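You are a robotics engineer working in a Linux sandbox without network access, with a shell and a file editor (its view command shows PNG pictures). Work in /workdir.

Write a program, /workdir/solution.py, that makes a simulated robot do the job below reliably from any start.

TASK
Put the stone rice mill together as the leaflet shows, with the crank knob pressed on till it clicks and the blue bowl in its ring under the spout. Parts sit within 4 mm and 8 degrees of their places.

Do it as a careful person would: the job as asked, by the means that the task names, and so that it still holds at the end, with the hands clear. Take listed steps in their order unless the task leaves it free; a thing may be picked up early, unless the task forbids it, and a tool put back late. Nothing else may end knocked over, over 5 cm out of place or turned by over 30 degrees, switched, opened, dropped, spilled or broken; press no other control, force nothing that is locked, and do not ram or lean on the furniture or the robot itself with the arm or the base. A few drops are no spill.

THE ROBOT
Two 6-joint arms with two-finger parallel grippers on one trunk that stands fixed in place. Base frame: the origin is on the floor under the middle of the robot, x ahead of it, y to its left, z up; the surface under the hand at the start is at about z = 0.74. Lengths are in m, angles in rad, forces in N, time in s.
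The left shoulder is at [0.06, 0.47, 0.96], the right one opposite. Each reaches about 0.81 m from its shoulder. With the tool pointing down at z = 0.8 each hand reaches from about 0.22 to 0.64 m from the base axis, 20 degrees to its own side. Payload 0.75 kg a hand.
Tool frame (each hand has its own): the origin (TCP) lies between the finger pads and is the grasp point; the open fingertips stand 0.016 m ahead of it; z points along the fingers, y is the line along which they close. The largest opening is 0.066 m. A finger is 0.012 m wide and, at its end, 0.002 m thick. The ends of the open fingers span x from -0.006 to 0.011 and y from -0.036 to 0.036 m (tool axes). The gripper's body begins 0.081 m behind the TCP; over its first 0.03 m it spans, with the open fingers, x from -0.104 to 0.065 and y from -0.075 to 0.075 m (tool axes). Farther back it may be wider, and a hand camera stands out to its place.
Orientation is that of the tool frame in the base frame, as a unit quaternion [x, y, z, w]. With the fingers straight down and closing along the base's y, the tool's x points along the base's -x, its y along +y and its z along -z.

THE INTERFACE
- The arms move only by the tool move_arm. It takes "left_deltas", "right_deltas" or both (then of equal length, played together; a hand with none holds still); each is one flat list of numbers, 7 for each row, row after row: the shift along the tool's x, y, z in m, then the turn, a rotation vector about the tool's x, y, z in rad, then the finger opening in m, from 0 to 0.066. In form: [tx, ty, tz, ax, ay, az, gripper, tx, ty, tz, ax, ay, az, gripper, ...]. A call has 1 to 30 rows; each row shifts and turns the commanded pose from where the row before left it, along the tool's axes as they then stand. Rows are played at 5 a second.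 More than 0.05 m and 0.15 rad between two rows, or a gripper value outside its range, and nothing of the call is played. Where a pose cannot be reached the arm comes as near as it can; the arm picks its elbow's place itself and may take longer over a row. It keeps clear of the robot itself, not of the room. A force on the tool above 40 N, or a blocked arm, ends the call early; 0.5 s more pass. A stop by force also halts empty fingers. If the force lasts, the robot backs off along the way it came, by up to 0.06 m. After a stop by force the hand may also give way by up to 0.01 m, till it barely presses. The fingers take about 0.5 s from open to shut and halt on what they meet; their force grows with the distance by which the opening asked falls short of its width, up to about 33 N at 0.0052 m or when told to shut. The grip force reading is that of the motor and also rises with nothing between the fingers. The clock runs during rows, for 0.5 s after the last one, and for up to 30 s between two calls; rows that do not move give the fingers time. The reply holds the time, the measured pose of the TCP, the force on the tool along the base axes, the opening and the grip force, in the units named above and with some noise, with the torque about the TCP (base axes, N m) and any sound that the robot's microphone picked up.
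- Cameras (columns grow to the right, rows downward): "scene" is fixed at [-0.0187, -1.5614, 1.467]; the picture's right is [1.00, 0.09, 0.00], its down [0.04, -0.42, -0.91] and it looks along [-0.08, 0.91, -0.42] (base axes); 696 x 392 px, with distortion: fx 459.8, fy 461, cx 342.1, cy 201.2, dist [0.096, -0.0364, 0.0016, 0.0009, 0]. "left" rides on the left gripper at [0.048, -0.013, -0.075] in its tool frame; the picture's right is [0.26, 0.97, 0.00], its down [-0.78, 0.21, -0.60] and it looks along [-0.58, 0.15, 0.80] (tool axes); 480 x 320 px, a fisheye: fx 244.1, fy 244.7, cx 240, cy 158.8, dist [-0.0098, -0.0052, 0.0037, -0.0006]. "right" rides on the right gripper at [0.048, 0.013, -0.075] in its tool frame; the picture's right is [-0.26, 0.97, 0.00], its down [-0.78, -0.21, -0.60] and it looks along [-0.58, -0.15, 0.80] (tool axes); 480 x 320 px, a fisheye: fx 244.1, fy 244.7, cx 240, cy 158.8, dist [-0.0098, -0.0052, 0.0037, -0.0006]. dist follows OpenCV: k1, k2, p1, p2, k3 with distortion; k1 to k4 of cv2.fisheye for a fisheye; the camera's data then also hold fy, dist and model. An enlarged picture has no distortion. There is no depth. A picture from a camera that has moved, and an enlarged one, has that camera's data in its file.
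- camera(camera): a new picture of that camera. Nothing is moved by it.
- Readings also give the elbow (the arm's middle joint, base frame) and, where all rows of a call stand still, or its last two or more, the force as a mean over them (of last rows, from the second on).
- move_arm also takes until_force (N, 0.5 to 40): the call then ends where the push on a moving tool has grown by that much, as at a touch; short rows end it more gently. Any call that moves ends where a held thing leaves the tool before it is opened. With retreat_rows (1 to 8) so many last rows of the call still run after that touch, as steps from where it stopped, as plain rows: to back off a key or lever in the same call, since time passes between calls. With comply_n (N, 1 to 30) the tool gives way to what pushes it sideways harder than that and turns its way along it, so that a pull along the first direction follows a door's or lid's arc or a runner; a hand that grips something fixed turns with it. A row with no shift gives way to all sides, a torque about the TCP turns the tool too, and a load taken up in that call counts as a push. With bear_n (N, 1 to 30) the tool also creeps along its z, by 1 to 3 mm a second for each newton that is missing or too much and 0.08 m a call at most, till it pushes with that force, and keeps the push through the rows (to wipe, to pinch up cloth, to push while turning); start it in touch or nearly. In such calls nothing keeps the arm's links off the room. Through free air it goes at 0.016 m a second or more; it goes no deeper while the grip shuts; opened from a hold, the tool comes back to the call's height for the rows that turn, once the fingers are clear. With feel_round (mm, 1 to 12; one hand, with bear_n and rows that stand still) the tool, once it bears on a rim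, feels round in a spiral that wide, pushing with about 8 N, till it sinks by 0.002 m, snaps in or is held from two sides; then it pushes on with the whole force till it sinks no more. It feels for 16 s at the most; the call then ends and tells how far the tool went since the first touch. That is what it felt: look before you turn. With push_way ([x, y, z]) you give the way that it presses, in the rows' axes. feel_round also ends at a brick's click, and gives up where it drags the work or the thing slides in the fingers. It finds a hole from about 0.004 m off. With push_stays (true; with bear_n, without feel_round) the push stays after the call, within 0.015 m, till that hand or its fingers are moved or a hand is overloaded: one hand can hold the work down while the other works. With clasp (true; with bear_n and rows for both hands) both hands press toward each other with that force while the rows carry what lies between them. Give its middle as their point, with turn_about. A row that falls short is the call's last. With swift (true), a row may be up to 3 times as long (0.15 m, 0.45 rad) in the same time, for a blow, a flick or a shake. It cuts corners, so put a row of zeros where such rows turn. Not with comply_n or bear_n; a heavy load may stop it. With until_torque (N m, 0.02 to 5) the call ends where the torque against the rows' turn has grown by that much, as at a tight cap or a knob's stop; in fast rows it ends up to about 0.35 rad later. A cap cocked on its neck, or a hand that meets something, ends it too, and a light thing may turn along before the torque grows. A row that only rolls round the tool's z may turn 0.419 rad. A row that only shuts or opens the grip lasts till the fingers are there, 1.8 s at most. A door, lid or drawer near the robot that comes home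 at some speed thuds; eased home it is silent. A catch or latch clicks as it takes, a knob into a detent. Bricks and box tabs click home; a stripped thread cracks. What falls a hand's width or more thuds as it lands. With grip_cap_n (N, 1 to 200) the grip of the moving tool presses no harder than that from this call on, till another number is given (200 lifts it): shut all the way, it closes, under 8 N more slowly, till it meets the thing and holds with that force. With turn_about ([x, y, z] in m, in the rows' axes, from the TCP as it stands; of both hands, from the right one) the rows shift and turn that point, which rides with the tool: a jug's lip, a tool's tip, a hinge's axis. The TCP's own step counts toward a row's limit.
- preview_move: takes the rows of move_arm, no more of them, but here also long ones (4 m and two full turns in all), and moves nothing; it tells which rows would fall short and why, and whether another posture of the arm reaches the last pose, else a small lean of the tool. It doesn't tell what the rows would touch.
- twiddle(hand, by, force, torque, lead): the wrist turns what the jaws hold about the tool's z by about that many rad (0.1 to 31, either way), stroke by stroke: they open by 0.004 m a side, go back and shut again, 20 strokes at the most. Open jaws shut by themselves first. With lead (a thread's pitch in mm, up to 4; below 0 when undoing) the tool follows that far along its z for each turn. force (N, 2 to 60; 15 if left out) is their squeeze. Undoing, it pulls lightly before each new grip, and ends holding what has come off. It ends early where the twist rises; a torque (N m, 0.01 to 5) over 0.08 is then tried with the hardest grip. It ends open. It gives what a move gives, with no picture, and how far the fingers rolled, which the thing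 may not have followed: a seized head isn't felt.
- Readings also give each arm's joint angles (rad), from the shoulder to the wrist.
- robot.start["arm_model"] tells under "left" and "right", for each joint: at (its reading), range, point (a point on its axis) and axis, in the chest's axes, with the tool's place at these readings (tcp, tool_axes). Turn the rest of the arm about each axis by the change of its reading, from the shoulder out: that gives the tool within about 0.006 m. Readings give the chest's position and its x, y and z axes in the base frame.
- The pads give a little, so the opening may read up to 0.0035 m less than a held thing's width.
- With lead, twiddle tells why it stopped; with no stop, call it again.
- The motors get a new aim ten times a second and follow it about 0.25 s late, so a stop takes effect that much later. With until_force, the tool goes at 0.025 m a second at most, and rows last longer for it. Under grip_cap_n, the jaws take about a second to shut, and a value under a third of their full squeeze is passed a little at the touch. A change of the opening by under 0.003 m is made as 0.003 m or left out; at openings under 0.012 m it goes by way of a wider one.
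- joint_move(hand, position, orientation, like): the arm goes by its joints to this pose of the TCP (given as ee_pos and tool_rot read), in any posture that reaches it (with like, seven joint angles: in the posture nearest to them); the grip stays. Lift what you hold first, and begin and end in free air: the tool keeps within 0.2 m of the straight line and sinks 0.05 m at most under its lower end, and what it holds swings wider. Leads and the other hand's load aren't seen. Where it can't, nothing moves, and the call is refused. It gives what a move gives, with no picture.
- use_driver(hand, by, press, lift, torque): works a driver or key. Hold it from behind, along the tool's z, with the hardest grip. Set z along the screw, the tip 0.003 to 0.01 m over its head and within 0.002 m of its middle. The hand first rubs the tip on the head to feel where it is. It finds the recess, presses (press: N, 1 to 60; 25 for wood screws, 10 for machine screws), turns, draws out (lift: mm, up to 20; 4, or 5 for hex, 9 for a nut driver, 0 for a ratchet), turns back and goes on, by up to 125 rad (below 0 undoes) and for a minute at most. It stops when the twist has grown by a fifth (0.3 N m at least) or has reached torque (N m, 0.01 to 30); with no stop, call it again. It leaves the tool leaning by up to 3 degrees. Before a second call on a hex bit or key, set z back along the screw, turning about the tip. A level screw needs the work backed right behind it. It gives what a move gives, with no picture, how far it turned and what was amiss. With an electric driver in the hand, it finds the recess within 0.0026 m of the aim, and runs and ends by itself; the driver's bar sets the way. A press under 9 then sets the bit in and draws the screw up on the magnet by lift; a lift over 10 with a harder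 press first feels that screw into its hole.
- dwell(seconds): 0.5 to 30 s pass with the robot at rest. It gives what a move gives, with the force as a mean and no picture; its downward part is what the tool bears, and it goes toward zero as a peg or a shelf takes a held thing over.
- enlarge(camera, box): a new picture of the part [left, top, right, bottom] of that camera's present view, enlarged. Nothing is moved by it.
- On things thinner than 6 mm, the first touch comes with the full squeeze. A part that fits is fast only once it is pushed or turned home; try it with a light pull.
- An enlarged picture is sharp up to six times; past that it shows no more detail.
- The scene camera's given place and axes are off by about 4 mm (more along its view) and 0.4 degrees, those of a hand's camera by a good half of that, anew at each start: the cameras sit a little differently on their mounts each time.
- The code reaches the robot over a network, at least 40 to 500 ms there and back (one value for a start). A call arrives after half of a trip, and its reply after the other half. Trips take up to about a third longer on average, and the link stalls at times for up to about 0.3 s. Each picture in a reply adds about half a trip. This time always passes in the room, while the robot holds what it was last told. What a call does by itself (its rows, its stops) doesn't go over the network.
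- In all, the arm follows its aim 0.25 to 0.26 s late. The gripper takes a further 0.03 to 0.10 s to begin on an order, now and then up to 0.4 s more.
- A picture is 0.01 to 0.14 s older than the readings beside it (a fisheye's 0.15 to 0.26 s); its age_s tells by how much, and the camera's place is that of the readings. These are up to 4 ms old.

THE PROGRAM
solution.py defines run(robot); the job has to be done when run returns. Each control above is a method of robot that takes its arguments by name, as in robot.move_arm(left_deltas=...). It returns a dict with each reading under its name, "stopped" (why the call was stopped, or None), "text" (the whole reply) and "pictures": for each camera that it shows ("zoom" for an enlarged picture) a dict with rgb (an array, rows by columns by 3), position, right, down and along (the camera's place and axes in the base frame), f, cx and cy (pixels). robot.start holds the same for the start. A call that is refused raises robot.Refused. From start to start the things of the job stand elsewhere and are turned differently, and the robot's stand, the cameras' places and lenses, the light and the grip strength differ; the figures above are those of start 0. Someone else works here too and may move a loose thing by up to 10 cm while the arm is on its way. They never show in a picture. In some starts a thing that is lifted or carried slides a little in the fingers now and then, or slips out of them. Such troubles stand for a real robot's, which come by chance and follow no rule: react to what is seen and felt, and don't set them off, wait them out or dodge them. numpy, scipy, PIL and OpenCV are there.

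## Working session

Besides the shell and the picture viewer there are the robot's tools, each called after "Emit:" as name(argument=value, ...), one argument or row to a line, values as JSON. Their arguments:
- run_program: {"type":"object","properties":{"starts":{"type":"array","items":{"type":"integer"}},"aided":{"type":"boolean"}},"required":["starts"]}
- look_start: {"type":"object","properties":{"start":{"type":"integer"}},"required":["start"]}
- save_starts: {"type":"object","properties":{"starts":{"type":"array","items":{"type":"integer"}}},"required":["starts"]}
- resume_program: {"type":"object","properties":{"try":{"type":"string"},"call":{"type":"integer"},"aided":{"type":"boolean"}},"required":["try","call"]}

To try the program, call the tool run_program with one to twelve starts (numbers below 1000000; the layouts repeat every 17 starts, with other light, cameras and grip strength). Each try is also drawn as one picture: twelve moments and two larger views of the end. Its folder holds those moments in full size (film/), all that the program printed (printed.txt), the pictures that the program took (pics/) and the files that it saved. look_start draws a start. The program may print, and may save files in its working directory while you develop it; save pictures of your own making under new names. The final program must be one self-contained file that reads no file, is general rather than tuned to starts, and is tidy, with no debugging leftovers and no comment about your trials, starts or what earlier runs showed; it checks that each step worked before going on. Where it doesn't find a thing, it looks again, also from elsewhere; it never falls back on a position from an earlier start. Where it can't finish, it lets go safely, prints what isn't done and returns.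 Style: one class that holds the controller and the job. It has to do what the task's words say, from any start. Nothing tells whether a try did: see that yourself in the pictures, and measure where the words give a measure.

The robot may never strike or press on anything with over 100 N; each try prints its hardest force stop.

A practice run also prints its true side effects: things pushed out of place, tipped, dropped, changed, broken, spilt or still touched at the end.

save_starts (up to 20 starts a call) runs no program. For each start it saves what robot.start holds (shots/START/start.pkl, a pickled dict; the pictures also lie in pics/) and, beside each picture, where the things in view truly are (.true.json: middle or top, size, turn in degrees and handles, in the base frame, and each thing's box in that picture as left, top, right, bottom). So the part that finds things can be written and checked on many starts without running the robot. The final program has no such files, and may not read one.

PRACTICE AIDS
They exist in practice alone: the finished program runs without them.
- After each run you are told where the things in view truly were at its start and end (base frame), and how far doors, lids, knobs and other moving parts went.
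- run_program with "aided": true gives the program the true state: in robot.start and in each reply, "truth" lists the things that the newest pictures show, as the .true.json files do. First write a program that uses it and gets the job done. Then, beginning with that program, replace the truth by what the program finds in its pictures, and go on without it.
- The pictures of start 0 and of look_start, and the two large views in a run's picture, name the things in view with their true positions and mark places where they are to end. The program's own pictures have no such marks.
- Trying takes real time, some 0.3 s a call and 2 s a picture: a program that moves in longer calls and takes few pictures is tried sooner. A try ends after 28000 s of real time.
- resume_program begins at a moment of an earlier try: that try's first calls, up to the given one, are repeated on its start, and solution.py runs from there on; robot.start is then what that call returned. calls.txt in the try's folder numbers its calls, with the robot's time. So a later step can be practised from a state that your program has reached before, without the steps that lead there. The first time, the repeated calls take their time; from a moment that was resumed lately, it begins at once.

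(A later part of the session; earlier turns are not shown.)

```bash
cd /workdir && cat src/e_planning.py; cat hooks.py; cat exp5.py
```

```text
# ---------------------------------------------------------------- planning

SIGHT = unit(np.array([-0.48, 0.0, 0.88]))  # the hand camera's clearest way, between the fingers
CAMERA = np.array([0.048, 0.0, -0.075])
WIDE_OPEN = 0.066
FINGER_TIP = 16.5 * MM
CARRY_COST = 1.2
FINGER_SKIN = np.r_[[(x * MM, y * MM, FINGER_TIP) for x in (-3.5, 7.5) for y in (0, 2)], skin(finger(1, 0), 9 * MM)]
LOW_POINTS = np.array([(x * MM, 0, z * MM, 1) for x, z in ((-3.5, 16.5), (7.5, 16.5), (-106, -88), (65, -70))])
LOW_MARGINS = np.array([0, 0, 6.8, 6.8]) * MM
BODY_SKIN = skin(GRIPPER_BODY, 18 * MM)
FOREARM_SHAPE = [block((-40, 40), (-40, 40), (-340, 40))]
WRIST_SHAPE = [block((-40, 40), (-40, 40), (-220, -160))]


def gripper_points(opening):
    one = FINGER_SKIN + opening / 2 * Y
    return np.r_[one, one * [1, -1, 1], BODY_SKIN]


def gripper_body(T, opening):
    return Record(shape=finger(1, opening) + finger(-1, opening) + GRIPPER_BODY + WRIST_SHAPE, pose=T)


def arm_bodies(hand, T, opening):
    return [gripper_body(T, opening), Record(shape=FOREARM_SHAPE, pose=arm_frames(hand, joints(hand, T))[1])]


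def clearance(hand, poses, opening, bodies, load=None, limit=0.03):
    """Room around the arm and its load at each tool pose, beyond a margin that grows up the hand."""
    points = gripper_points(opening)
    margins = np.minimum(0.07 * (FINGER_TIP - points[:, 2]), 10 * MM)
    if load is not None:
        points, margins = np.r_[points, load], np.r_[margins, np.zeros(len(load))]
    room = (distance(bodies, apply(poses, points), limit + 10 * MM) - margins).min(-1)
    elbow, wrist, tool = (origin(T) for T in arm_frames(hand, joints(hand, poses)))
    links = np.concatenate([np.linspace(elbow, wrist, 8), np.linspace(wrist, 0.7 * wrist + 0.3 * tool, 3)])
    return np.minimum(room, distance(bodies, links, limit + 0.05).min(0) - 0.05)


def strain(hand, poses):
    """Cost of the arm's posture at each pose; infinite out of reach."""
    q = joints(hand, poses)
    cost = 0.3 * abs(q[..., 3]) + 0.15 * abs(q[..., 5]) + 6 * np.maximum(0.95 - q[..., 2], 0) ** 2
    return np.where(joint_room(q) > 0, cost + 3 * np.maximum(0.25 - joint_room(q), 0), np.inf)


def viewpoints(hand, target, options):
    """Tool poses that look at the target, for rows of (distance, bearing, elevation, roll).

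    The bearing counts from the way from the shoulder to the target.
    """
    reach, bearing, elevation, roll = np.transpose(options)
    line = spin(Z, heading(target - SHOULDER[hand]) + bearing) @ spin(Y, np.pi / 2 + elevation) @ spin(Z, roll)
    return shift(target) @ line @ shift(-np.multiply.outer(reach, Z)) @ turn_onto(SIGHT, Z) @ shift(-CAMERA)


def straight(start, end, step=5 * MM):
    """Poses along a straight line, without the first."""
    motion = gap(start, end)
    count = int(max(norm(motion[3:]) / step, norm(motion[:3]) / (5 * step))) + 1
    return twist(np.outer(np.arange(1, count + 1) / count, motion), origin(start)) @ start


def sweep(hand, start, end):
    """Poses along which the joints turn evenly while the tool's height changes evenly."""
    a, b = joints(hand, start), joints(hand, end)
    count = int(max(abs(b - a).max() / 0.06, norm(origin(end) - origin(start)) / 0.012)) + 1
    shares = np.arange(1, count + 1)[:, None] / count
    poses = forward(hand, a + shares * (b - a))
    level = poses.copy()
    level[:, 2, 3] = start[2, 3] + shares[:, 0] * (end[2, 3] - start[2, 3])
    return level if joint_room(joints(hand, level)).min() > -0.1 else poses


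def raised(hand, T, height, drawn_in=0.0):
    """The pose lifted to a height and drawn toward the shoulder, further if reach demands it."""
    inward = unit((SHOULDER[hand] - origin(T)) * [1, 1, 0])
    poses = shift(max(height - T[2, 3], 0) * Z + np.outer(drawn_in + np.arange(0, 0.2, 0.005), inward)) @ T
    return poses[np.argmax(joint_room(joints(hand, poses)) > 0)]


def hoisted(hand, path):
    """The path changed for a load that the shoulder can hold but not lift.

    The load stays level and swings outward on the elbow wherever the shoulder would have to rise.
    """
    level = turn_onto(rotate(path, path[0, 2, :3]), Z) @ shift(-origin(path)) @ path
    wrist = origin(path) - HAND_LENGTH * path[:, :3, 2] - SHOULDER[hand]
    wrist[:, 2] += HAND_LENGTH * (path[:, 2, 2] - level[:, 2, 2])
    shoulder = joints(hand, path)[:, 1]
    elbow = rotate(spin(Y, np.maximum.accumulate(np.minimum(shoulder, max(shoulder[[0, -1]])))), UPPER_ARM)
    reach = elbow[:, 0] + np.sqrt(np.maximum(FOREARM ** 2 - (wrist[:, 2] - elbow[:, 2]) ** 2, 0))
    wrist[:, :2] *= (reach / norm(wrist[:, :2]))[:, None]
    return shift(SHOULDER[hand] + wrist) @ level @ shift(HAND_LENGTH * Z)


def route(hand, start, end, opening, bodies, part=None):
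    """The lowest way between two tool poses that keeps the arm and its part clear of the bodies, or None."""
    best, most_spare = None, -np.inf
    load, heavy = part and apply(part.in_hand, part.skin), part and part.weight
    ends = clearance(hand, np.array([start, end]), opening, bodies, load)
    floor = min(start[2, 3], end[2, 3])
    detours = [(0, swing) for swing in (0, 0.1, -0.1, 0.2, -0.2, 0.35)] if heavy else [(0, 0), (0.06, 0), (0.14, 0)]
    for height, (drawn_in, swing) in product((0, 0.03, 0.06, 0.1, 0.14, 0.17, 0.2, 0.25, 0.32), detours):
        if floor + height > 1.25:
            break
        a, b = (raised(hand, T, floor + height, drawn_in) for T in (start, end))
        a = twist(np.r_[swing * np.sign(SHOULDER[hand][1]) * Z, 0, 0, 0], SHOULDER[hand]) @ a
        path = np.concatenate([[start], straight(start, a, 0.012), sweep(hand, a, b), straight(b, end, 0.012)])
        path = hoisted(hand, path) if heavy else path
        q = joints(hand, path)
        if joint_room(q).min() < min(joint_room(q[0]), 0) - 0.1 or heavy and q[:, 2].min() < min(0.7, *q[[0, -1], 2]) - 0.08:
            continue
        tight = np.minimum(*(room - 1 * MM + 0.15 * norm(origin(path) - origin(T)) for room, T in zip(ends, (start, end))))
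        room = clearance(hand, path, opening, bodies, load)
        spare = (room - np.minimum(tight, 18 * MM)).min()
        if spare > 0:
            return path
        if spare > most_spare and (room - np.minimum(tight, 5 * MM)).min() > -2 * MM:
            best, most_spare = path, spare
    return best


def posture_cost(hand, poses, place):
    """Cost of working at each tool pose and of coming down to it, with no obstacle but the place's floor."""
    lean, cant = np.arccos(np.clip(-poses[..., 2, 2], -1, 1)), abs(poses[..., 2, 1])
    room = (poses[..., 2, :] @ LOW_POINTS.T - LOW_MARGINS).min(-1) - place.floor
    cost = 0.5 * lean ** 2 + lean ** 4 + 0.5 * np.maximum(poses[..., 2, 0], 0) + 8 * np.maximum(cant - 0.21, 0)
    fair = (lean < 61 * DEG) & (cant < 0.36) & (room > 0)
    cost[~fair] = np.inf
    if fair.any():
        cost[fair] += np.maximum(strain(hand, poses[fair]), strain(hand, shift(place.lift * Z) @ poses[fair]))
    return cost + place.costs, cramp(room)


def cramp(room):
    return np.where(room > 0.3 * MM, 0.8 * np.clip(1 - room / (6 * MM), 0, 1) ** 2, np.inf)


def best_hold(hand, part, place, grasp, bodies):
    """The cheapest clear way to hold the part by the grasp at the place: its cost, tool pose and opening."""
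    poses = place.poses @ grasp
    costs, least_cramp = posture_cost(hand, poses, place)
    best = Record(cost=np.inf)
    for i, (extra, charge) in product(np.argsort(costs), ((24 * MM, 0.0), (12 * MM, 0.2))):
        if costs[i] + least_cramp[i] + charge < best.cost - 0.05:
            opening = min(part.grasps.width + extra, WIDE_OPEN)
            way = shift(np.outer([0, 0.012, 0.03], Z)) @ poses[i]
            room = clearance(hand, way, opening, [*bodies, changed(part, pose=place.poses[i])], limit=6 * MM).min()
            cost = costs[i] + max(cramp(room), least_cramp[i]) + charge
            if cost < best.cost:
                best = Record(cost=cost, hand=hand, tool=poses[i], pose=place.poses[i], opening=opening)
    return best


def resting_place(part, pose, cost=0.0, dragged=False):
    return Record(poses=pose @ part.likenesses, costs=cost, lift=0.05, seat=False, dragged=dragged,
                  floor=apply(pose, part.skin)[:, 2].min())


def free_places(part, board, bodies):
    """Ways to set the part down on the board, at a few roomy spots within reach."""
    spots = apply(board.pose, grid(span(0.37, 0.015), span(0.14, 0.015), [0]))
    blockers = [changed(body, shape=HOLDERS) if body is board else body for body in bodies]
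    room = distance(blockers, spots + np.array([[[0, 0, 0.01]], [[0, 0, 0.05]]]), 0.13).min(0)
    worth = np.minimum(room, part.shape[0].radius + 0.05)
    anchors = [(0.3, 0), (0.33, 0.13), (0.33, -0.13), (0.42, 0.33), (0.42, -0.33), (0.5, 0.2), (0.5, -0.2)]
    anchors += [middle_of(part)[:2]]
    places = []
    for spot in spots[list({(worth - 0.4 * norm(spots[:, :2] - anchor)).argmax() for anchor in anchors})]:
        for rest in part.rests:
            lying = abs(rest[2, 2]) < 0.7
            for yaw in np.arange(0, 360, 20) * DEG if lying or not part.round else [0.0]:
                pose = shift(spot) @ spin(Z, yaw) @ rest
                gap_left = distance(blockers, apply(pose, part.skin) + 0.02 * Z * [[[0]], [[1]]], 0.02).min()
                if gap_left > 8 * MM:
                    places.append(resting_place(part, pose, 1.5 * lying + 40 * (0.02 - gap_left)))
    return places


def drag_places(part, bodies):
    """Ways to turn a heavy part where it rests, and to draw it toward an arm, without lifting it."""
    spot = origin(part.pose)
    inward = min(((shoulder - spot) * [1, 1, 0] for shoulder in SHOULDER.values()), key=norm)
    places = []
    for pull, yaw in product((0, 0.04, 0.08, 0.12), span(100, 20) * DEG):
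        pose = twist(np.r_[yaw * Z, pull * unit(inward)], spot) @ part.pose
        points = apply(straight(part.pose, pose, 0.03), part.skin) + 8 * MM * Z
        if supported(origin(pose), bodies) and distance(bodies, points, 0.01).min() > 5 * MM:
            places.append(resting_place(part, pose, 4 * pull + 0.2 * abs(yaw), dragged=True))
    return places


def can_hoist(part, leg, bodies):
    """Whether there is a way for a heavy part along the leg."""
    hand, load = leg.take.hand, changed(part, in_hand=inverse(leg.take.tool) @ leg.take.pose)
    start = hoisted(hand, shift(np.outer([0, 0.012], Z)) @ leg.take.tool)[1]
    end = shift(leg.place.lift * Z) @ leg.leave.tool
    return leg.place.dragged or route(hand, start, end, part.grasps.width, bodies, load) is not None


def plan_carry(part, places, bodies):
    """First leg of the cheapest chain of carries from the first place to a seat: how to take the part and leave it.

    The chain is sought with costs that leave out the obstacles, which are then looked at only along it.
    """
    grasps, (seats, dragged) = part.grasps.poses, np.array([(place.seat, place.dragged) for place in places]).T
    holds, extra = list(product(HANDS, grasps)), np.tile(part.grasps.costs, 2)
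    table = extra + [np.concatenate([sum(posture_cost(hand, place.poses @ grasps[:, None], place)).min(1)
                                     for hand in HANDS]) for place in places]
    taking, bringing = (np.array([np.concatenate([joints(hand, shift(up * place.lift * Z) @ place.poses[0] @ grasps)[:, 1]
                                                  for hand in HANDS]) for place in places]) for up in (0, 1))
    spots, checked = np.array([origin(place.poses[0]) for place in places]), {}
    while True:
        reached, chains = np.r_[0, np.full(len(places) - 1, np.inf)], [[] for _ in places]
        pending = ~seats
        while pending.any() and reached[pending].min() + CARRY_COST + table[seats].min() < reached[seats].min():
            source = np.where(pending, reached, np.inf).argmin()
            pending[source] = False
            usable = np.flatnonzero(table[source] < np.inf)
            totals = reached[source] + CARRY_COST + table[source, usable] + table[:, usable]
            if part.weight:  # the shoulder may only sink while it bears the part
                totals[np.where(dragged[:, None], source > 0, bringing[:, usable] < taking[source, usable] + 0.02)] = np.inf
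            for p in np.flatnonzero(totals.min(1, initial=np.inf) < reached):
                k = usable[totals[p].argmin()]
                reached[p], chains[p] = totals[p].min(), chains[source] + [(source, k), (p, k)]
        end = np.where(seats, reached, np.inf).argmin()
        chain = chains[end]
        unchecked = [link for link in chain if link not in checked]
        if not chain:
            return None
        if not unchecked:
            legs = [Record(cost=reached[end], take=checked[a], leave=checked[b], place=places[b[0]])
                    for a, b in zip(chain[::2], chain[1::2])]
            blocked = [i for i, leg in enumerate(legs) if part.weight and not can_hoist(part, leg, bodies)]
            if not blocked:
                return legs[0]
            p, k = chain[max(1, 2 * blocked[0])]
            table[np.ix_(norm(spots - spots[p]) < 0.01, [hand == holds[k][0] for hand, _ in holds])] += np.inf
        for p, k in unchecked:
            checked[p, k] = best_hold(holds[k][0], part, places[p], holds[k][1], bodies)
            table[p, k] = checked[p, k].cost + extra[k]


def pokes(tip):
    """Tool poses of all leans that put the shut fingertips at the point."""
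    bearing, tilt, roll = grid(np.arange(0, 360, 15), np.arange(0, 60, 5), [0, 90, -90]).T * DEG
    return shift(tip) @ spin(Z, bearing) @ spin(Y, np.pi - tilt) @ spin(Z, roll) @ shift([-2 * MM, 0, -FINGER_TIP])


def top_pokes(point):
    """Tool poses that put the lowest edge of the shut fingertips on the point."""
    poses = pokes(point)
    return poses @ shift(np.outer(np.clip(poses[:, 2, 0] / 0.1, -1, 1) * 5.5 * MM, X))


def bar_pokes(sign):
    """Tool poses in the stone's frame at which the shut fingers push its bar round, and their costs."""
    touches, costs = [], []
    for x, z, cost in ((86, 30, 0.0), (84, 42, 0.5), (56, 46, 1.5), (-38, 46, 4.0)):
        poses, side = pokes(np.array([x, 0, z]) * MM), -sign * np.sign(x)
        points = apply(poses, skin(finger(1, 0) + finger(-1, 0), 3 * MM))
        nearest = np.where(points[..., 2] < 60 * MM, side * points[..., 1], np.inf).min(1)
        touches += list((shift(np.outer(13 * MM - nearest, side * Y)) @ poses)[nearest > -22 * MM])
        costs += [cost] * (len(touches) - len(costs))
    return np.array(touches), np.array(costs)


def best_poke(touches, costs, poses, bodies):
    """The cheapest hand and touch that serve at all the poses of a part and that are clear at the first."""
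    place = Record(floor=0.0, costs=costs, lift=0.02)
    costs = np.array([sum(posture_cost(hand, poses[:, None] @ touches, place)).max(0) for hand in HANDS])
    for h, k in zip(*np.unravel_index(np.argsort(costs, axis=None)[:np.isfinite(costs).sum()], costs.shape)):
        if clearance(HANDS[h], shift(np.outer([0, 0.015, 0.03], Z)) @ poses[0] @ touches[k], 0.0, bodies).min() > 2.5 * MM:
            return HANDS[h], touches[k]
    raise RuntimeError('there is no way to bring the fingertips there')


# ======================= DEV HOOKS =======================
import pickle, time as _time, traceback, os
_log=open('log.txt','w')
def LOG(*a):
    with np.printoptions(precision=2,suppress=True,linewidth=200): _log.write(' '.join(map(str,a))+'\n');_log.flush()
def pack(v):
    d=dict(vars(v));d['image']=cv2.imencode('.jpg',np.clip(v.image-12+.5,0,255).astype(np.uint8),[cv2.IMWRITE_JPEG_QUALITY,97,cv2.IMWRITE_JPEG_SAMPLING_FACTOR,cv2.IMWRITE_JPEG_SAMPLING_FACTOR_444])[1];d['directions']={};d['colours']=None;return d
DEV=Record(views=[],calls=0,steps=[],depth=0,fits=[],m=None)
class Spy:
    def __init__(s,r): s.r=r;s.start=r.start;s.Refused=r.Refused
    def __getattr__(s,n):
        def call(**k):
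            DEV.calls+=1
            out=getattr(s.r,n)(**k)
            if out.get('stopped'): LOG('  STOP',out['stopped'])
            for line in out.get('text','').split('\n'):
                if any(w in line.lower() for w in('sound','click','snap','thud','heard','short','cannot','could not')): LOG('  TEXT',line[:200])
            if 'truth' in out: DEV.truth=out['truth']
            return out
        return call
def lite(b): return Record(name=getattr(b,'name','mill'),pose=b.pose,match=getattr(b,'match',0),seen=getattr(b,'seen',0))
def snapshot(m,tag):
    d={k:v for k,v in vars(m).items() if k not in('robot','lens','readings','troubles') and not callable(v)}
    d['parts']={n:{k:getattr(p,k) for k in('pose','score','in_hand','seated')} for n,p in m.parts.items()};d['held']={h:p and p.name for h,p in m.held.items()}
    for k in('table','mill','board','leaflet'): d[k]=d[k].pose
    d['lens']={h:{**{k:l[k] for k in('cx','cy','f')},'rgb':np.zeros((320,480,0))} for h,l in m.lens.items()};d['readings']={k:v for k,v in m.readings.items() if k not in('pictures','truth')}
    pickle.dump(d,open('state_%03d.pkl'%DEV.calls,'wb'));LOG('SNAP',DEV.calls,tag)
def restore(robot,d,calls):
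    m=MillAssembler.__new__(MillAssembler);vars(m).update(d);m.robot=robot;m.troubles=(RuntimeError,ValueError,getattr(robot,'Refused',RuntimeError));DEV.calls=calls
    m.parts={p.name:p for p in leaflet_parts()}
    for n,p in m.parts.items(): vars(p).update(d['parts'][n])
    m.held={h:m.parts.get(n) for h,n in d['held'].items()}
    m.table=Record(shape=[block((150,1000),(-1000,1000),(-40,0))],pose=d['table']);m.mill=Record(shape=MILL,pose=d['mill'],round=False,seated=True);m.board=Record(shape=BOARD_WITH_MARGIN,pose=d['board']);m.leaflet=Record(shape=LEAFLET,pose=d['leaflet'])
    return m
def trace(name,before=None,after=None):
    f=getattr(MillAssembler,name)
    def g(m,*a,**k):
        if before: before(m,*a,**k)
        t=_time.process_time()
        try: r=f(m,*a,**k)
        except RuntimeError as e:
            if not hasattr(e,'told'): e.told=1;LOG('  RAISE',name,e)
            raise
        DEV.cpu=_time.process_time()-t
        if after: after(m,r,*a,**k)
        return r
    setattr(MillAssembler,name,g)
def pstr(p): return '%s %.2f %s t%.0f y%.0f'%(p.name,p.score,(middle_of(p)*1e3).round(1),np.arccos(np.clip(p.pose[2,2],-1,1))/DEG,heading(p.pose[:3,2 if abs(p.pose[2,2])<.7 else 0])/DEG) if p.pose is not None else p.name+' none'
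def tstr(T): return '%.0f%s'%(np.arccos(-T[2,2])/DEG,'^' if T[2,0]>.02 else '')
def a_look(m,v,*a): v.call=DEV.calls;DEV.views.append(pack(v))
def a_step(m,r,h,w,adv=0,*a,**k):
    e=m.miss(h,w)
    DEV.steps.append(dict(call=DEV.calls,hand=h,want=w,tool=m.tool(h),aim=m.aimed(h),t=m.readings['time'],force=m.readings[h+'_ft_force'],held=m.held[h] and m.held[h].name))
    R=spin(Z,-heading(origin(w)-SHOULDER[h]));g=gap(m.tool(h),m.aimed(h))
    LOG('    s%d err'%DEV.calls,(rotate(R,e[3:])*1e3).round(1),(rotate(R,e[:3])/DEG).round(1),'aim',(rotate(R,g[3:])*1e3).round(1),'F',rotate(R,np.array(m.readings[h+'_ft_force'])).round(0))
_fit=fit
def fit(loose,views,*a,**k):
    _fit(loose,views,*a,**k);DEV.fit=([lite(b) for b,_ in loose],[v.call for v in views if hasattr(v,'call')])
def b_load(m,h,*a): DEV.ih=m.held[h].in_hand
def a_load(m,r,h,views,*tg):
    p=m.held[h];DEV.fits.append(([lite(b) for b in(p,*r)],[v.call for v in views]));g=gap(DEV.ih,p.in_hand)
    LOG('  load#%d c%d %s %.2f slid'%(len(DEV.fits)-1,DEV.calls,p.name,p.match),(g[3:]*1e3).round(1),(g[:3]/DEG).round(1),'tilt %.1f'%(np.arccos(min(1,p.pose[2,2]))/DEG),*[x for t in r for x in('| tgt %.2f/%d'%(t.match,t.seen),((apply(t.pose,p.mouth)-apply(t.source.pose,p.mouth))*1e3).round(1),'rel',((origin(p.pose)-apply(t.pose,p.mouth))*1e3).round(1))],'cpu %.1f'%DEV.cpu)
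def a_refresh(m,r,h,p): DEV.fits.append(([lite(p)],[DEV.views[-1]['call']]));LOG('  refresh#%d'%(len(DEV.fits)-1),pstr(p),'cpu %.1f'%DEV.cpu)
_identify=identify
def identify(part,view,*a):
    t=_time.process_time();b=_identify(part,view,*a)
    if b.score>0: DEV.fits.append(([lite(b)],[view.call]));LOG('    identify#%d'%(len(DEV.fits)-1),pstr(b),'cpu %.1f'%(_time.process_time()-t))
    return b
trace('look',None,a_look);trace('steer',None,a_step);trace('sight_load',b_load,a_load);trace('refresh',None,a_refresh)
trace('calibrate',None,lambda m,r:LOG('calibrated',DEV.calls,origin(m.mill.pose)*1e3,heading(m.mill.pose[:3,0])/DEG,'cpu %.0f'%DEV.cpu))
trace('find_board',None,lambda m,r:LOG('board',DEV.calls,origin(m.board.pose)*1e3,heading(m.board.pose[:3,0])/DEG,'cpu %.0f'%DEV.cpu))
trace('scan',lambda m,h,t,s,**k:LOG('  scan',DEV.calls,h,t));trace('survey',lambda m:DEV.__setattr__('sc',[p for p in m.parts.values() if p.score<1]),lambda m,r:DEV.sc and LOG('surveyed',DEV.calls,'cpu %.0f'%DEV.cpu,*['\n   '+pstr(p) for p in DEV.sc]))
trace('review',lambda m:snapshot(m,''));trace('seek',lambda m,p:LOG('  SEEK',p.name,middle_of(p)));trace('plan',None,lambda m,r,p:LOG('PLAN',p.name,r.take.hand,'cost %.1f'%r.cost,tstr(r.take.tool),'drag' if r.place.dragged else 'seat' if r.place.seat else origin(r.place.poses[0]),'t=%.0f cpu %.1f'%(m.readings['time'],DEV.cpu)))
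trace('set_fingers',None,lambda m,r,h,o:LOG('  fingers',DEV.calls,'%.1f -> %.1f  %.0fN'%(o*1e3,m.width(h)*1e3,m.readings[h+'_finger_force'])))
trace('press',lambda m,*a:LOG('    press'),lambda m,r,*a:LOG('  pressed c%d to %.1f'%(DEV.calls,r*1e3)));trace('wiggle',lambda m,h,r:LOG('  wiggle %.1f'%(r*1e3)))
trace('approach',None,lambda m,r,h,g,*a,**k:LOG('  approached c%d'%DEV.calls,(m.miss(h,g)[3:]*1e3).round(1)))
trace('insert',lambda m,h,o,l:DEV.__setattr__('hand',h) or LOG(' insert',DEV.calls,tstr(o.tool),joints(h,o.tool)));trace('set_down',lambda m,h,o:LOG(' set_down',DEV.calls,tstr(o.tool)))
trace('watch',None,lambda m,r,h,t,*a:LOG('  watch',len(r),'%.2f'%norm(origin(m.camera_on(other(h),m.tool(other(h))))-t)))
for n in('travel','check_grip','sight_seat','pick'): trace(n)
def dump(): pickle.dump(dict(views=DEV.views,steps=DEV.steps,fits=DEV.fits),open('data.pkl','wb'))

def fake_survey(m):
    T={};exec(open('/workdir/truth_dev.py').read(),T);tr={t['name']:t for t in T['TRUTH'][int(os.getcwd().split('start')[-1].split('/')[0])%17]}
    N={'peg':'pivot peg','bush':'bronze bush','stone':'top stone','pin':'crank pin','grip':'crank grip','knob':'crank knob','hopper':'rice hopper','bowl':'small blue bowl'}
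    t=tr['mill base'];G=m.mill.pose@inverse(shift([*t['centre'][:2],0.752])@spin(Z,t['yaw']*DEG)@shift([-0.0575,0,0]))
    b=tr['mill board'];board=Record(shape=BOARD,pose=shift([*b['centre'][:2],.752])@spin(Z,b['yaw']*DEG));m.board.pose=m.leaflet.pose=G@board.pose
    for n,p in m.parts.items():
        t=tr[N[n]];tilt=t['tilt'] if t['tilt']>5 else 0;rest=min(p.rests,key=lambda r:abs(np.arccos(r[2,2])/DEG-tilt))
        c=np.array(t['centre']);c[2]=.752 if supported(c*[1,1,0]+.752*Z,[board]) else .74
        if n=='hopper' and tilt: t=dict(t,yaw=-90)
        p.pose=G@shift(c)@spin(Z,(t['yaw']-90*(tilt>0))*DEG)@rest@shift([-0.0175*(n=='stone'),0,0]);p.score=1.0

trace('travel',None,lambda m,r,h,g:m.held[h] and LOG('  carried c%d'%DEV.calls,(gap(m.tool(h),g)[3:]*1e3).round(1),joints(h,m.tool(h))))
trace('push_bar',lambda m,a:LOG(' push_bar c%d %.1f'%(DEV.calls,a/DEG)),lambda m,r,a:LOG('  pushed'))
def a_stone(m,r,h,x): DEV.fits.append(DEV.fit);LOG('  stone#%d c%d left %.1f match %.2f'%(len(DEV.fits)-1,DEV.calls,r/DEG,DEV.fit[0][0].match),origin(inverse(DEV.fit[0][1].pose)@DEV.fit[0][0].pose)[:2]*1e3)
trace('sight_stone',None,a_stone)

def a_play(m,r,h,poses,*a):
    if m.load[h]<0: LOG('  bear c%d %.0f N z %.1f'%(DEV.calls,m.load[h],m.tool(h)[2,3]*1e3),(origin(m.tool(h))[:2]*1e3).round(1),np.array(m.readings[h+'_ft_force']),m.clicked)
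trace('play',None,a_play)
trace('rise',lambda m,h,z:DEV.__setattr__('z0',m.tool(h)[2,3]),lambda m,r,h,z:LOG('    rose %.0f of %.0f'%((m.tool(h)[2,3]-DEV.z0)*1e3,z*1e3)))

class Abort(Exception): pass
DEV.troubles=0
def print(*a):
    LOG('PRINT',*a);DEV.troubles+=1 if a[0].startswith('Trying') else 3 if a[0].startswith('Trouble') else 0
    if DEV.troubles>MAXTROUBLE: raise Abort()
MAXTROUBLE=8
def a_confirm(m,r,p,h): DEV.fits.append(DEV.fit);b,par=DEV.fit[0];LOG('  confirm#%d %s %.2f/%d %.2f'%(len(DEV.fits)-1,p.name,b.match,b.seen,par.match),((origin(b.pose)-origin(m.seat_pose(p,par)))*1e3).round(1),p.seated)
trace('confirm',None,a_confirm)
_settle=settle
def settle(body,views,others,reach):
    _settle(body,views,others,reach)
    if reach==8*MM: DEV.fits.append(DEV.fit);LOG('    review#%d'%(len(DEV.fits)-1),pstr(body))

_bp=best_poke
def best_poke(*a):
    h,t=_bp(*a);LOG('  poke',h,(apply(t,[.002,0,FINGER_TIP])*1e3).round(),t[:3,2].round(2));return h,t

FAKE=0
def run(robot):
    if os.path.exists('/workdir/resume.txt'):
        path,calls=open('/workdir/resume.txt').read().split();d=pickle.load(open('/workdir/runs/%s/state_%03d.pkl'%(path,int(calls)),'rb'))
        m=restore(Spy(robot),d,int(calls));m.readings=dict(robot.start);m.calibrate=m.find_board=lambda:0
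        if m.parts['pin'].seated: ts=m.turn_stone;m.turn_stone=lambda t:t>1.5*DEG and ts(t)
    else:
        m=MillAssembler(Spy(robot))
        if FAKE: m.find_board=lambda:fake_survey(m)
    try: m.run()
    except Exception: LOG(traceback.format_exc()[-700:])
    dump();snapshot(m,'end')
```

```bash
cd /workdir && cat sq.sh sm.sh; ./sq.sh 054 | cut -c1-200; cat fv.py
```

```text
#!/bin/sh
# only the noteworthy lines
for d in runs/$1_start*; do echo "== ${d#*start}: legs $(grep -c PLAN $d/log.txt) wiggles $(grep -c wiggle $d/log.txt) pushes $(grep -c push_bar $d/log.txt) knob $(grep '  bear' $d/log.txt | tail -1 | awk '{print $3,$NF}') pokes $(sed -n '/PLAN knob/,$p' $d/log.txt | grep -c poke) bowl $(grep 'confirm.*bowl' $d/log.txt | tail -1 | sed 's/.*\[/[/')"; grep -E 'PRINT|SEEK|TEXT|Error|STOP' $d/log.txt | grep -v -E 'heard: snap|is put together' | sed -E 's/\(the readings.*//; s/; the commanded.*//' | cut -c1-150 | head -14; done
#!/bin/sh
# short summary of logs: ./sm.sh 025 [starts...]
r=$1; shift; for d in runs/${r}_start${1:-*}; do echo "== $d"; grep -E 'PLAN|PRINT|SEEK|TEXT|Error|File|confirm|push_bar|wiggle' $d/log.txt | sed -E 's/ cpu.*//; s/PLAN /\n/; s/ cost / /; s/PRINT/\n  !/; s/ +wiggle.*/ w/; s/ +confirm#([0-9]+) [a-z]+/ ok#\1/; s/ +push_bar/ push/; s/ +TEXT/ /; s/\(the readings.*//; s/  +/ /g' | cut -c1-170 | tr -d '\r' | awk 'NF{ if ($0 ~ /^ [^!]/) printf "%s", $0; else printf "\n%s", $0} END{print ""}' | grep -v '^$'; done
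== 241: legs 12 wiggles 6 pushes 3 knob -8 True pokes 1 bowl 
  SEEK stone [0.36 0.03 0.77]
  SEEK hopper [ 0.52 -0.25  0.79]
PRINT Trouble: the hopper was not found.
  SEEK hopper [ 0.52 -0.25  0.79]
PRINT Trouble: the hopper was not found.
  SEEK hopper [ 0.52 -0.25  0.79]
  SEEK hopper [0.27 0.1  0.76]
  SEEK hopper [ 0.24 -0.16  0.76]
PRINT Trouble: the hopper was not found.
    raise RuntimeError(f'the {part.name} was not found')
RuntimeError: the hopper was not found
== 242: legs 13 wiggles 3 pushes 0 knob -7 True pokes 0 bowl [ 0.6 -0.7 -0.6] True
  SEEK knob [0.31 0.11 0.76]
== 243: legs 11 wiggles 2 pushes 1 knob -8 True pokes 0 bowl [ 1.2 -0.4 -0.2] True
== 244: legs 11 wiggles 0 pushes 0 knob -8 True pokes 0 bowl [ 0.2  1.1 -0.3] True
== 247: legs 11 wiggles 5 pushes 0 knob -8 True pokes 0 bowl 
  STOP stopped in row 8 (right hand): the held thing left the tool
PRINT Trouble: the right arm was stopped: stopped in row 8 (right hand): the held thing left the tool
  SEEK peg [0.5  0.15 0.88]
  STOP stopped in row 1 (left hand): the force on the tool passed its limit at 40 N 
PRINT Trying again: the left arm was stopped: stopped in row 1 (left hand): the force on the tool passed its limit at 40 N 
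  STOP stopped in row 4 (left hand): the force on the tool passed its limit at 40 N 
PRINT Trying again: the left arm was stopped: stopped in row 4 (left hand): the force on the tool passed its limit at 40 N 
  STOP stopped in row 4 (left hand): the force on the tool passed its limit at 40 N 
PRINT Trying again: the left arm was stopped: stopped in row 4 (left hand): the force on the tool passed its limit at 40 N 
PRINT Trying again: the left arm has no clear way.
  STOP stopped in row 2 (left hand): the force on the tool passed its limit at 40 N 
PRINT Trouble: the left arm was stopped: stopped in row 2 (left hand): the force on the tool passed its limit at 40 N 
== 248: legs 9 wiggles 3 pushes 1 knob -9 True pokes 0 bowl [ 0.3 -0.1 -0.1] True
== 249: legs 9 wiggles 2 pushes 3 knob -9 True pokes 0 bowl 
  SEEK hopper [ 0.66 -0.28  0.77]
PRINT Trouble: there is no way to carry the hopper.
  SEEK hopper [ 0.71 -0.22  0.76]
PRINT Trouble: there is no way to carry the hopper.
  SEEK hopper [ 0.71 -0.22  0.76]
PRINT Trouble: there is no way to carry the hopper.
    raise RuntimeError(f'there is no way to carry the {part.name}')
RuntimeError: there is no way to carry the hopper
== 250: legs 7 wiggles 3 pushes 0 knob  pokes 0 bowl 
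  SEEK bush [ 0.4  -0.11  0.76]
  STOP stopped in row 4 (right hand): the held thing left the tool
PRINT Trouble: the right arm was stopped: stopped in row 4 (right hand): the held thing left the tool
  SEEK bush [ 0.4  -0.19  0.88]
  STOP stopped in row 6 (right hand): the held thing left the tool
PRINT Trouble: the right arm was stopped: stopped in row 6 (right hand): the held thing left the tool
  SEEK bush [ 0.38 -0.19  0.8 ]
  STOP stopped in row 13 (right hand): the held thing left the tool
PRINT Trouble: the right arm was stopped: stopped in row 13 (right hand): the held thing left the tool
== 251: legs 10 wiggles 2 pushes 2 knob -9 True pokes 0 bowl [-0.5  0.  -0.5] True
== 252: legs 11 wiggles 7 pushes 3 knob -9 True pokes 0 bowl [ 1.1  0.3 -0.4] True
== 253: legs 12 wiggles 0 pushes 1 knob -5 True pokes 0 bowl [ 2.2 -0.4  0.2] True
  STOP stopped in row 1 (right hand): the force on the tool passed its limit at 40 N 
PRINT Trouble: the right arm was stopped: stopped in row 1 (right hand): the force on the tool passed its limit at 40 N 
== 254: legs 10 wiggles 6 pushes 1 knob -8 True pokes 0 bowl [-1.3 -0.7 -0.3] True
# python3 fv.py RUN id id ... [RUN id ...] : draws logged fits; vN = raw view of call N
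from dev import *
G=load('abcde');globals().update(G);ims=[];L=[];size=400;cols=4
for a in sys.argv[1:]:
    if '=' in a: exec(a);continue
    if 'start' in a: D=pickle.load(open('runs/%s/data.pkl'%a,'rb'));V={v['call']:v for v in D['views']};run=a[9:];continue
    bodies,calls=([],[int(a[1:])]) if a[0]=='v' else D['fits'][int(a)]
    B=[Record(shape=SHAPES.get(b.name,MILL),pose=b.pose) for b in bodies]
    for c in calls: ims.append(draw(G,unpack(V[c]),B,S=1.3,spacing=6,gamma=.6));L.append('%s #%s c%d'%(run,a,c))
montage(ims,'/tmp/a.png',min(cols,len(ims)),(size,size),L)
```

```bash
cd /workdir && grep -v -E '^    s[0-9]|review#|identify#' runs/054_start249/log.txt | cut -c1-170 | sed -n '1,400p' | grep -n -E 'PLAN|SEEK|PRINT|hopper|push|stone#|SNAP|poke|scan' | tail -70; ls runs/054_start249 runs/054_start249/film
```

```text
101:SNAP 357 
103:PLAN stone right cost 2.1 10 seat t=632 cpu 2.0
122:  stone#85 c426 left -10.5 match 0.85 [-0.1  -0.02]
123: push_bar c426 -10.5
124:  poke right [86. 27. 30.] [ 0.12 -0.12 -0.98]
127:  stone#86 c454 left -2.7 match 0.75 [-1.78  1.65]
128:  stone#87 c459 left 1.3 match 0.78 [-1.6   1.99]
130:  pushed
132:  stone#88 c466 left 1.4 match 0.87 [-1.31  1.94]
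133: push_bar c466 1.4
134:  poke right [ 86. -34.  30.] [ 0.5   0.   -0.87]
137:  stone#89 c481 left -1.5 match 0.76 [-1.4  -0.04]
139:  pushed
141:  stone#90 c489 left -1.8 match 0.86 [-1.01  0.  ]
142: push_bar c489 -1.8
143:  poke right [86. 27. 30.] [ 0.12 -0.12 -0.98]
146:  stone#91 c502 left -1.6 match 0.77 [-1.07 -0.  ]
147:  stone#92 c505 left -1.6 match 0.75 [-1.04 -0.01]
148:  stone#93 c510 left -1.6 match 0.75 [-1.13  0.05]
149:  stone#94 c515 left -0.6 match 0.75 [-1.36  0.44]
150:  stone#95 c517 left 0.3 match 0.72 [-1.97  0.64]
152:  pushed
154:  stone#96 c524 left 0.1 match 0.87 [-1.73  0.55]
155:SNAP 524 
156:PLAN pin right cost 2.0 25 seat t=852 cpu 0.0
174:SNAP 584 
176:PLAN grip right cost 1.8 30 seat t=926 cpu 0.0
194:SNAP 656 
196:PLAN knob left cost 4.5 40 seat t=1008 cpu 1.0
224:  stone#121 c724 left 0.2 match 0.87 [-1.66  0.54]
225:SNAP 724 
226:PLAN hopper right cost 1.9 25 seat t=1083 cpu 0.2
227:  refresh#124 hopper 1.00 [ 656.3 -278.3  770.8] t0 y15 cpu 4.3
228:  SEEK hopper [ 0.66 -0.28  0.77]
229:  scan 731 right [ 0.66 -0.28  0.75]
230:  scan 737 right [ 0.66 -0.16  0.75]
231:  scan 743 right [ 0.66 -0.4   0.75]
232:  scan 746 right [ 0.54 -0.28  0.75]
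233:  scan 751 right [ 0.78 -0.28  0.75]
234:  scan 757 left [0.37 0.12 0.75]
235:  scan 760 left [0.55 0.14 0.75]
236:  scan 763 left [ 0.33 -0.1   0.75]
237:  scan 768 right [ 0.37 -0.44  0.75]
238:  scan 772 right [ 0.55 -0.46  0.75]
239:  scan 775 right [ 0.33 -0.22  0.75]
240:  scan 779 left [0.31 0.26 0.75]
241:  scan 790 left [0.55 0.3  0.75]
242:  scan 799 left [ 0.59 -0.06  0.75]
243:  scan 809 right [ 0.31 -0.58  0.75]
244:  scan 816 right [ 0.55 -0.62  0.75]
245:  scan 827 right [ 0.59 -0.26  0.75]
247:   hopper 1.00 [ 710.3 -220.5  758.1] t73 y-158
248:SNAP 832 
249:  RAISE plan there is no way to carry the hopper
250:PRINT Trouble: there is no way to carry the hopper.
251:SNAP 836 
252:  SEEK hopper [ 0.71 -0.22  0.76]
253:  scan 837 right [ 0.71 -0.22  0.75]
254:  scan 843 right [ 0.71 -0.1   0.75]
256:   hopper 1.00 [ 710.2 -220.7  758.7] t73 y-158
257:  RAISE plan there is no way to carry the hopper
258:PRINT Trouble: there is no way to carry the hopper.
259:SNAP 847 
260:  SEEK hopper [ 0.71 -0.22  0.76]
261:  scan 848 right [ 0.71 -0.22  0.75]
263:   hopper 1.00 [ 710.4 -220.4  757.8] t73 y-158
264:  RAISE plan there is no way to carry the hopper
265:PRINT Trouble: there is no way to carry the hopper.
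268:RuntimeError: there is no way to carry the hopper
287:SNAP 852 end
runs/054_start249:
calls.txt
data.pkl
film
film.png
log.txt
pics
printed.txt
solution.py
state_050.pkl
state_175.pkl
state_247.pkl
state_311.pkl
state_357.pkl
state_524.pkl
state_584.pkl
state_656.pkl
state_724.pkl
state_832.pkl
state_836.pkl
state_847.pkl
state_852.pkl

runs/054_start249/film:
00_0s.png
01_39s.png
02_86s.png
03_154s.png
04_218s.png
05_345s.png
06_475s.png
07_652s.png
08_847s.png
09_1041s.png
10_1231s.png
11_1447s.png
```

```bash
cd /workdir && grep -E 'hopper' runs/054_start249/log.txt | cut -c1-170 | head -50; cat runs/054_start249/printed.txt | tail -5; ls runs/ | grep 054
```

```text
    identify#2 hopper 0.05 [208.5 246.  759.9] t77 y-105 cpu 1.2
    identify#8 hopper 0.03 [198.   46.2 771.4] t0 y0 cpu 1.5
    identify#10 hopper 0.03 [ 501.2 -580.4  772. ] t75 y128 cpu 4.9
    identify#11 hopper 0.35 [ 655.9 -277.4  771. ] t0 y0 cpu 1.7
    identify#13 hopper 0.01 [ 480.8 -557.3  771.7] t76 y5 cpu 3.5
    identify#14 hopper 0.00 [370.8 456.  760. ] t69 y-1 cpu 2.0
    identify#15 hopper 0.06 [ 716.7 -128.1  759.7] t76 y-138 cpu 1.8
    identify#16 hopper 0.04 [710.4 -48.4 782.8] t74 y111 cpu 1.6
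    identify#17 hopper 0.01 [235.2 200.5 771.4] t180 y180 cpu 0.5
    identify#18 hopper 0.06 [185.9 378.6 760.7] t73 y-6 cpu 2.4
    identify#19 hopper 0.08 [225.5 226.4 760.2] t75 y2 cpu 2.1
    identify#20 hopper 0.08 [185.1 316.2 760.8] t73 y2 cpu 2.5
    identify#21 hopper 0.00 [291.5 451.1 759.4] t73 y12 cpu 1.8
    identify#22 hopper 0.01 [537.2 489.1 759.9] t75 y-31 cpu 2.0
    identify#23 hopper 0.01 [676.1 469.3 759.9] t72 y-100 cpu 2.4
    identify#24 hopper 0.00 [518.4 450.6 759.6] t75 y3 cpu 2.5
    identify#25 hopper 0.00 [403.  480.4 760. ] t76 y-177 cpu 1.7
    identify#26 hopper 0.04 [450.5 453.3 759.8] t74 y1 cpu 1.8
    identify#27 hopper 0.04 [450.6 453.4 759.9] t74 y0 cpu 1.8
    identify#28 hopper 0.02 [345.8 471.  759.8] t73 y-105 cpu 1.3
    identify#29 hopper 0.03 [ 691.1 -112.1  771.3] t72 y97 cpu 30.5
    identify#30 hopper 0.01 [ 583.1 -173.4  881.5] t0 y0 cpu 12.4
    identify#31 hopper 0.05 [ 731.6 -792.1  761.8] t72 y108 cpu 1.4
    identify#32 hopper 0.03 [ 498.1 -584.7  771.9] t72 y-172 cpu 2.4
    identify#33 hopper 0.05 [ 734.5 -792.2  760.2] t69 y112 cpu 1.2
    identify#34 hopper 0.04 [ 690.1 -698.8  760. ] t75 y-105 cpu 1.4
    identify#35 hopper 0.03 [ 463.3 -554.9  770.8] t78 y-13 cpu 3.0
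    identify#36 hopper 0.01 [ 758.2 -786.5  758.3] t72 y139 cpu 2.4
    identify#37 hopper 0.01 [ 452.9 -574.8  783.6] t0 y0 cpu 2.0
    identify#38 hopper 0.01 [ 680.6 -699.5  771.7] t0 y0 cpu 2.6
    identify#39 hopper 0.01 [ 453.7 -573.4  771.4] t0 y0 cpu 7.0
    identify#40 hopper 0.01 [ 529.4 -557.1  772.7] t73 y-165 cpu 2.7
    identify#41 hopper 0.01 [ 763.8 -788.3  757.2] t75 y143 cpu 3.4
    identify#42 hopper 0.01 [ 781.3 -681.8  760.2] t77 y-53 cpu 2.9
    identify#43 hopper 0.02 [ 728.9 -709.9  760.1] t73 y-104 cpu 3.3
    identify#44 hopper 0.02 [ 687.4 -790.   760.2] t72 y-59 cpu 3.8
    identify#45 hopper 0.72 [ 656.3 -278.3  770.8] t0 y0 cpu 7.9
   hopper 1.00 [ 656.3 -278.3  770.8] t0 y0 
    review#53 hopper 0.30 [ 656.5 -278.6  770.3] t0 y0
    review#63 hopper 0.48 [ 656.1 -278.8  770.5] t0 y0
    review#72 hopper 0.43 [ 656.3 -278.4  770.5] t0 y0
    review#78 hopper 0.46 [ 656.1 -278.6  770.5] t0 y0
    review#100 hopper 0.27 [ 657.  -278.3  770.3] t0 y0
    review#108 hopper 0.36 [ 656.7 -278.3  770.4] t0 y0
    review#115 hopper 0.41 [ 656.6 -278.3  770.5] t0 y0
    review#122 hopper 0.39 [ 656.3 -278.5  770.5] t0 y0
PLAN hopper right cost 1.9 25 seat t=1083 cpu 0.2
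    identify#123 hopper 0.07 [ 709.3 -243.5  757.6] t74 y177 cpu 4.0
  refresh#124 hopper 1.00 [ 656.3 -278.3  770.8] t0 y15 cpu 4.3
  SEEK hopper [ 0.66 -0.28  0.77]
054_start241
054_start242
054_start243
054_start244
054_start247
054_start248
054_start249
054_start250
054_start251
054_start252
054_start253
054_start254
```

```bash
cd /workdir && export OMP_NUM_THREADS=1 && python3 fv.py size=400 cols=3 054_start249 122 123 124 && tail -30 runs/054_start249/calls.txt | head -5; sed -n '720,735p' runs/054_start249/calls.txt | cut -c1-200; grep -n "identify#1[2-9][0-9] hopper" runs/054_start249/log.txt | awk '$4>0.1' | cut -c1-120
```

```text
823 1372.3 s enlarge
824 1375.2 s enlarge
825 1377.7 s enlarge
826 1380.5 s enlarge
827 1386.3 s move_arm
720 1074.4 s move_arm
721 1075.3 s joint_move
722 1076.4 s move_arm
723 1078.6 s move_arm
724 1078.8 s enlarge
725 1081.9 s move_arm
726 1082.8 s joint_move
727 1083.0 s enlarge
728 1083.5 s enlarge
729 1087.7 s move_arm
730 1087.9 s enlarge
731 1094.6 s move_arm
732 1094.8 s enlarge
733 1095.5 s enlarge
734 1099.5 s enlarge
735 1102.8 s move_arm
623:    identify#125 hopper 0.41 [ 710.3 -220.5  758.1] t73 y-158 cpu 3.7
626:    identify#127 hopper 0.41 [ 710.4 -220.1  758.7] t73 y-158 cpu 8.5
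632:    identify#131 hopper 0.38 [ 710.4 -220.   758.3] t73 y-158 cpu 5.5
636:    identify#134 hopper 0.34 [ 709.7 -220.8  757.9] t73 y-158 cpu 3.0
645:    identify#139 hopper 0.18 [ 703.9 -218.9  760.5] t77 y-153 cpu 1.9
651:    identify#142 hopper 0.11 [ 716.2 -112.4  771.6] t77 y-135 cpu 1.3
655:    identify#146 hopper 0.11 [187.9 314.1 760. ] t71 y5 cpu 1.8
657:    identify#148 hopper 0.11 [187.8 314.1 759.8] t71 y5 cpu 1.7
685:    identify#171 hopper 0.40 [ 710.  -220.   758.4] t73 y-158 cpu 6.1
697:    identify#175 hopper 0.42 [ 710.3 -220.6  757.9] t73 y-158 cpu 1.8
700:    identify#177 hopper 0.45 [ 710.2 -220.7  758.7] t73 y-158 cpu 6.9
708:    identify#178 hopper 0.42 [ 710.4 -220.4  757.9] t73 y-158 cpu 2.9
709:    identify#179 hopper 0.44 [ 710.4 -220.4  757.8] t73 y-158 cpu 2.6
```

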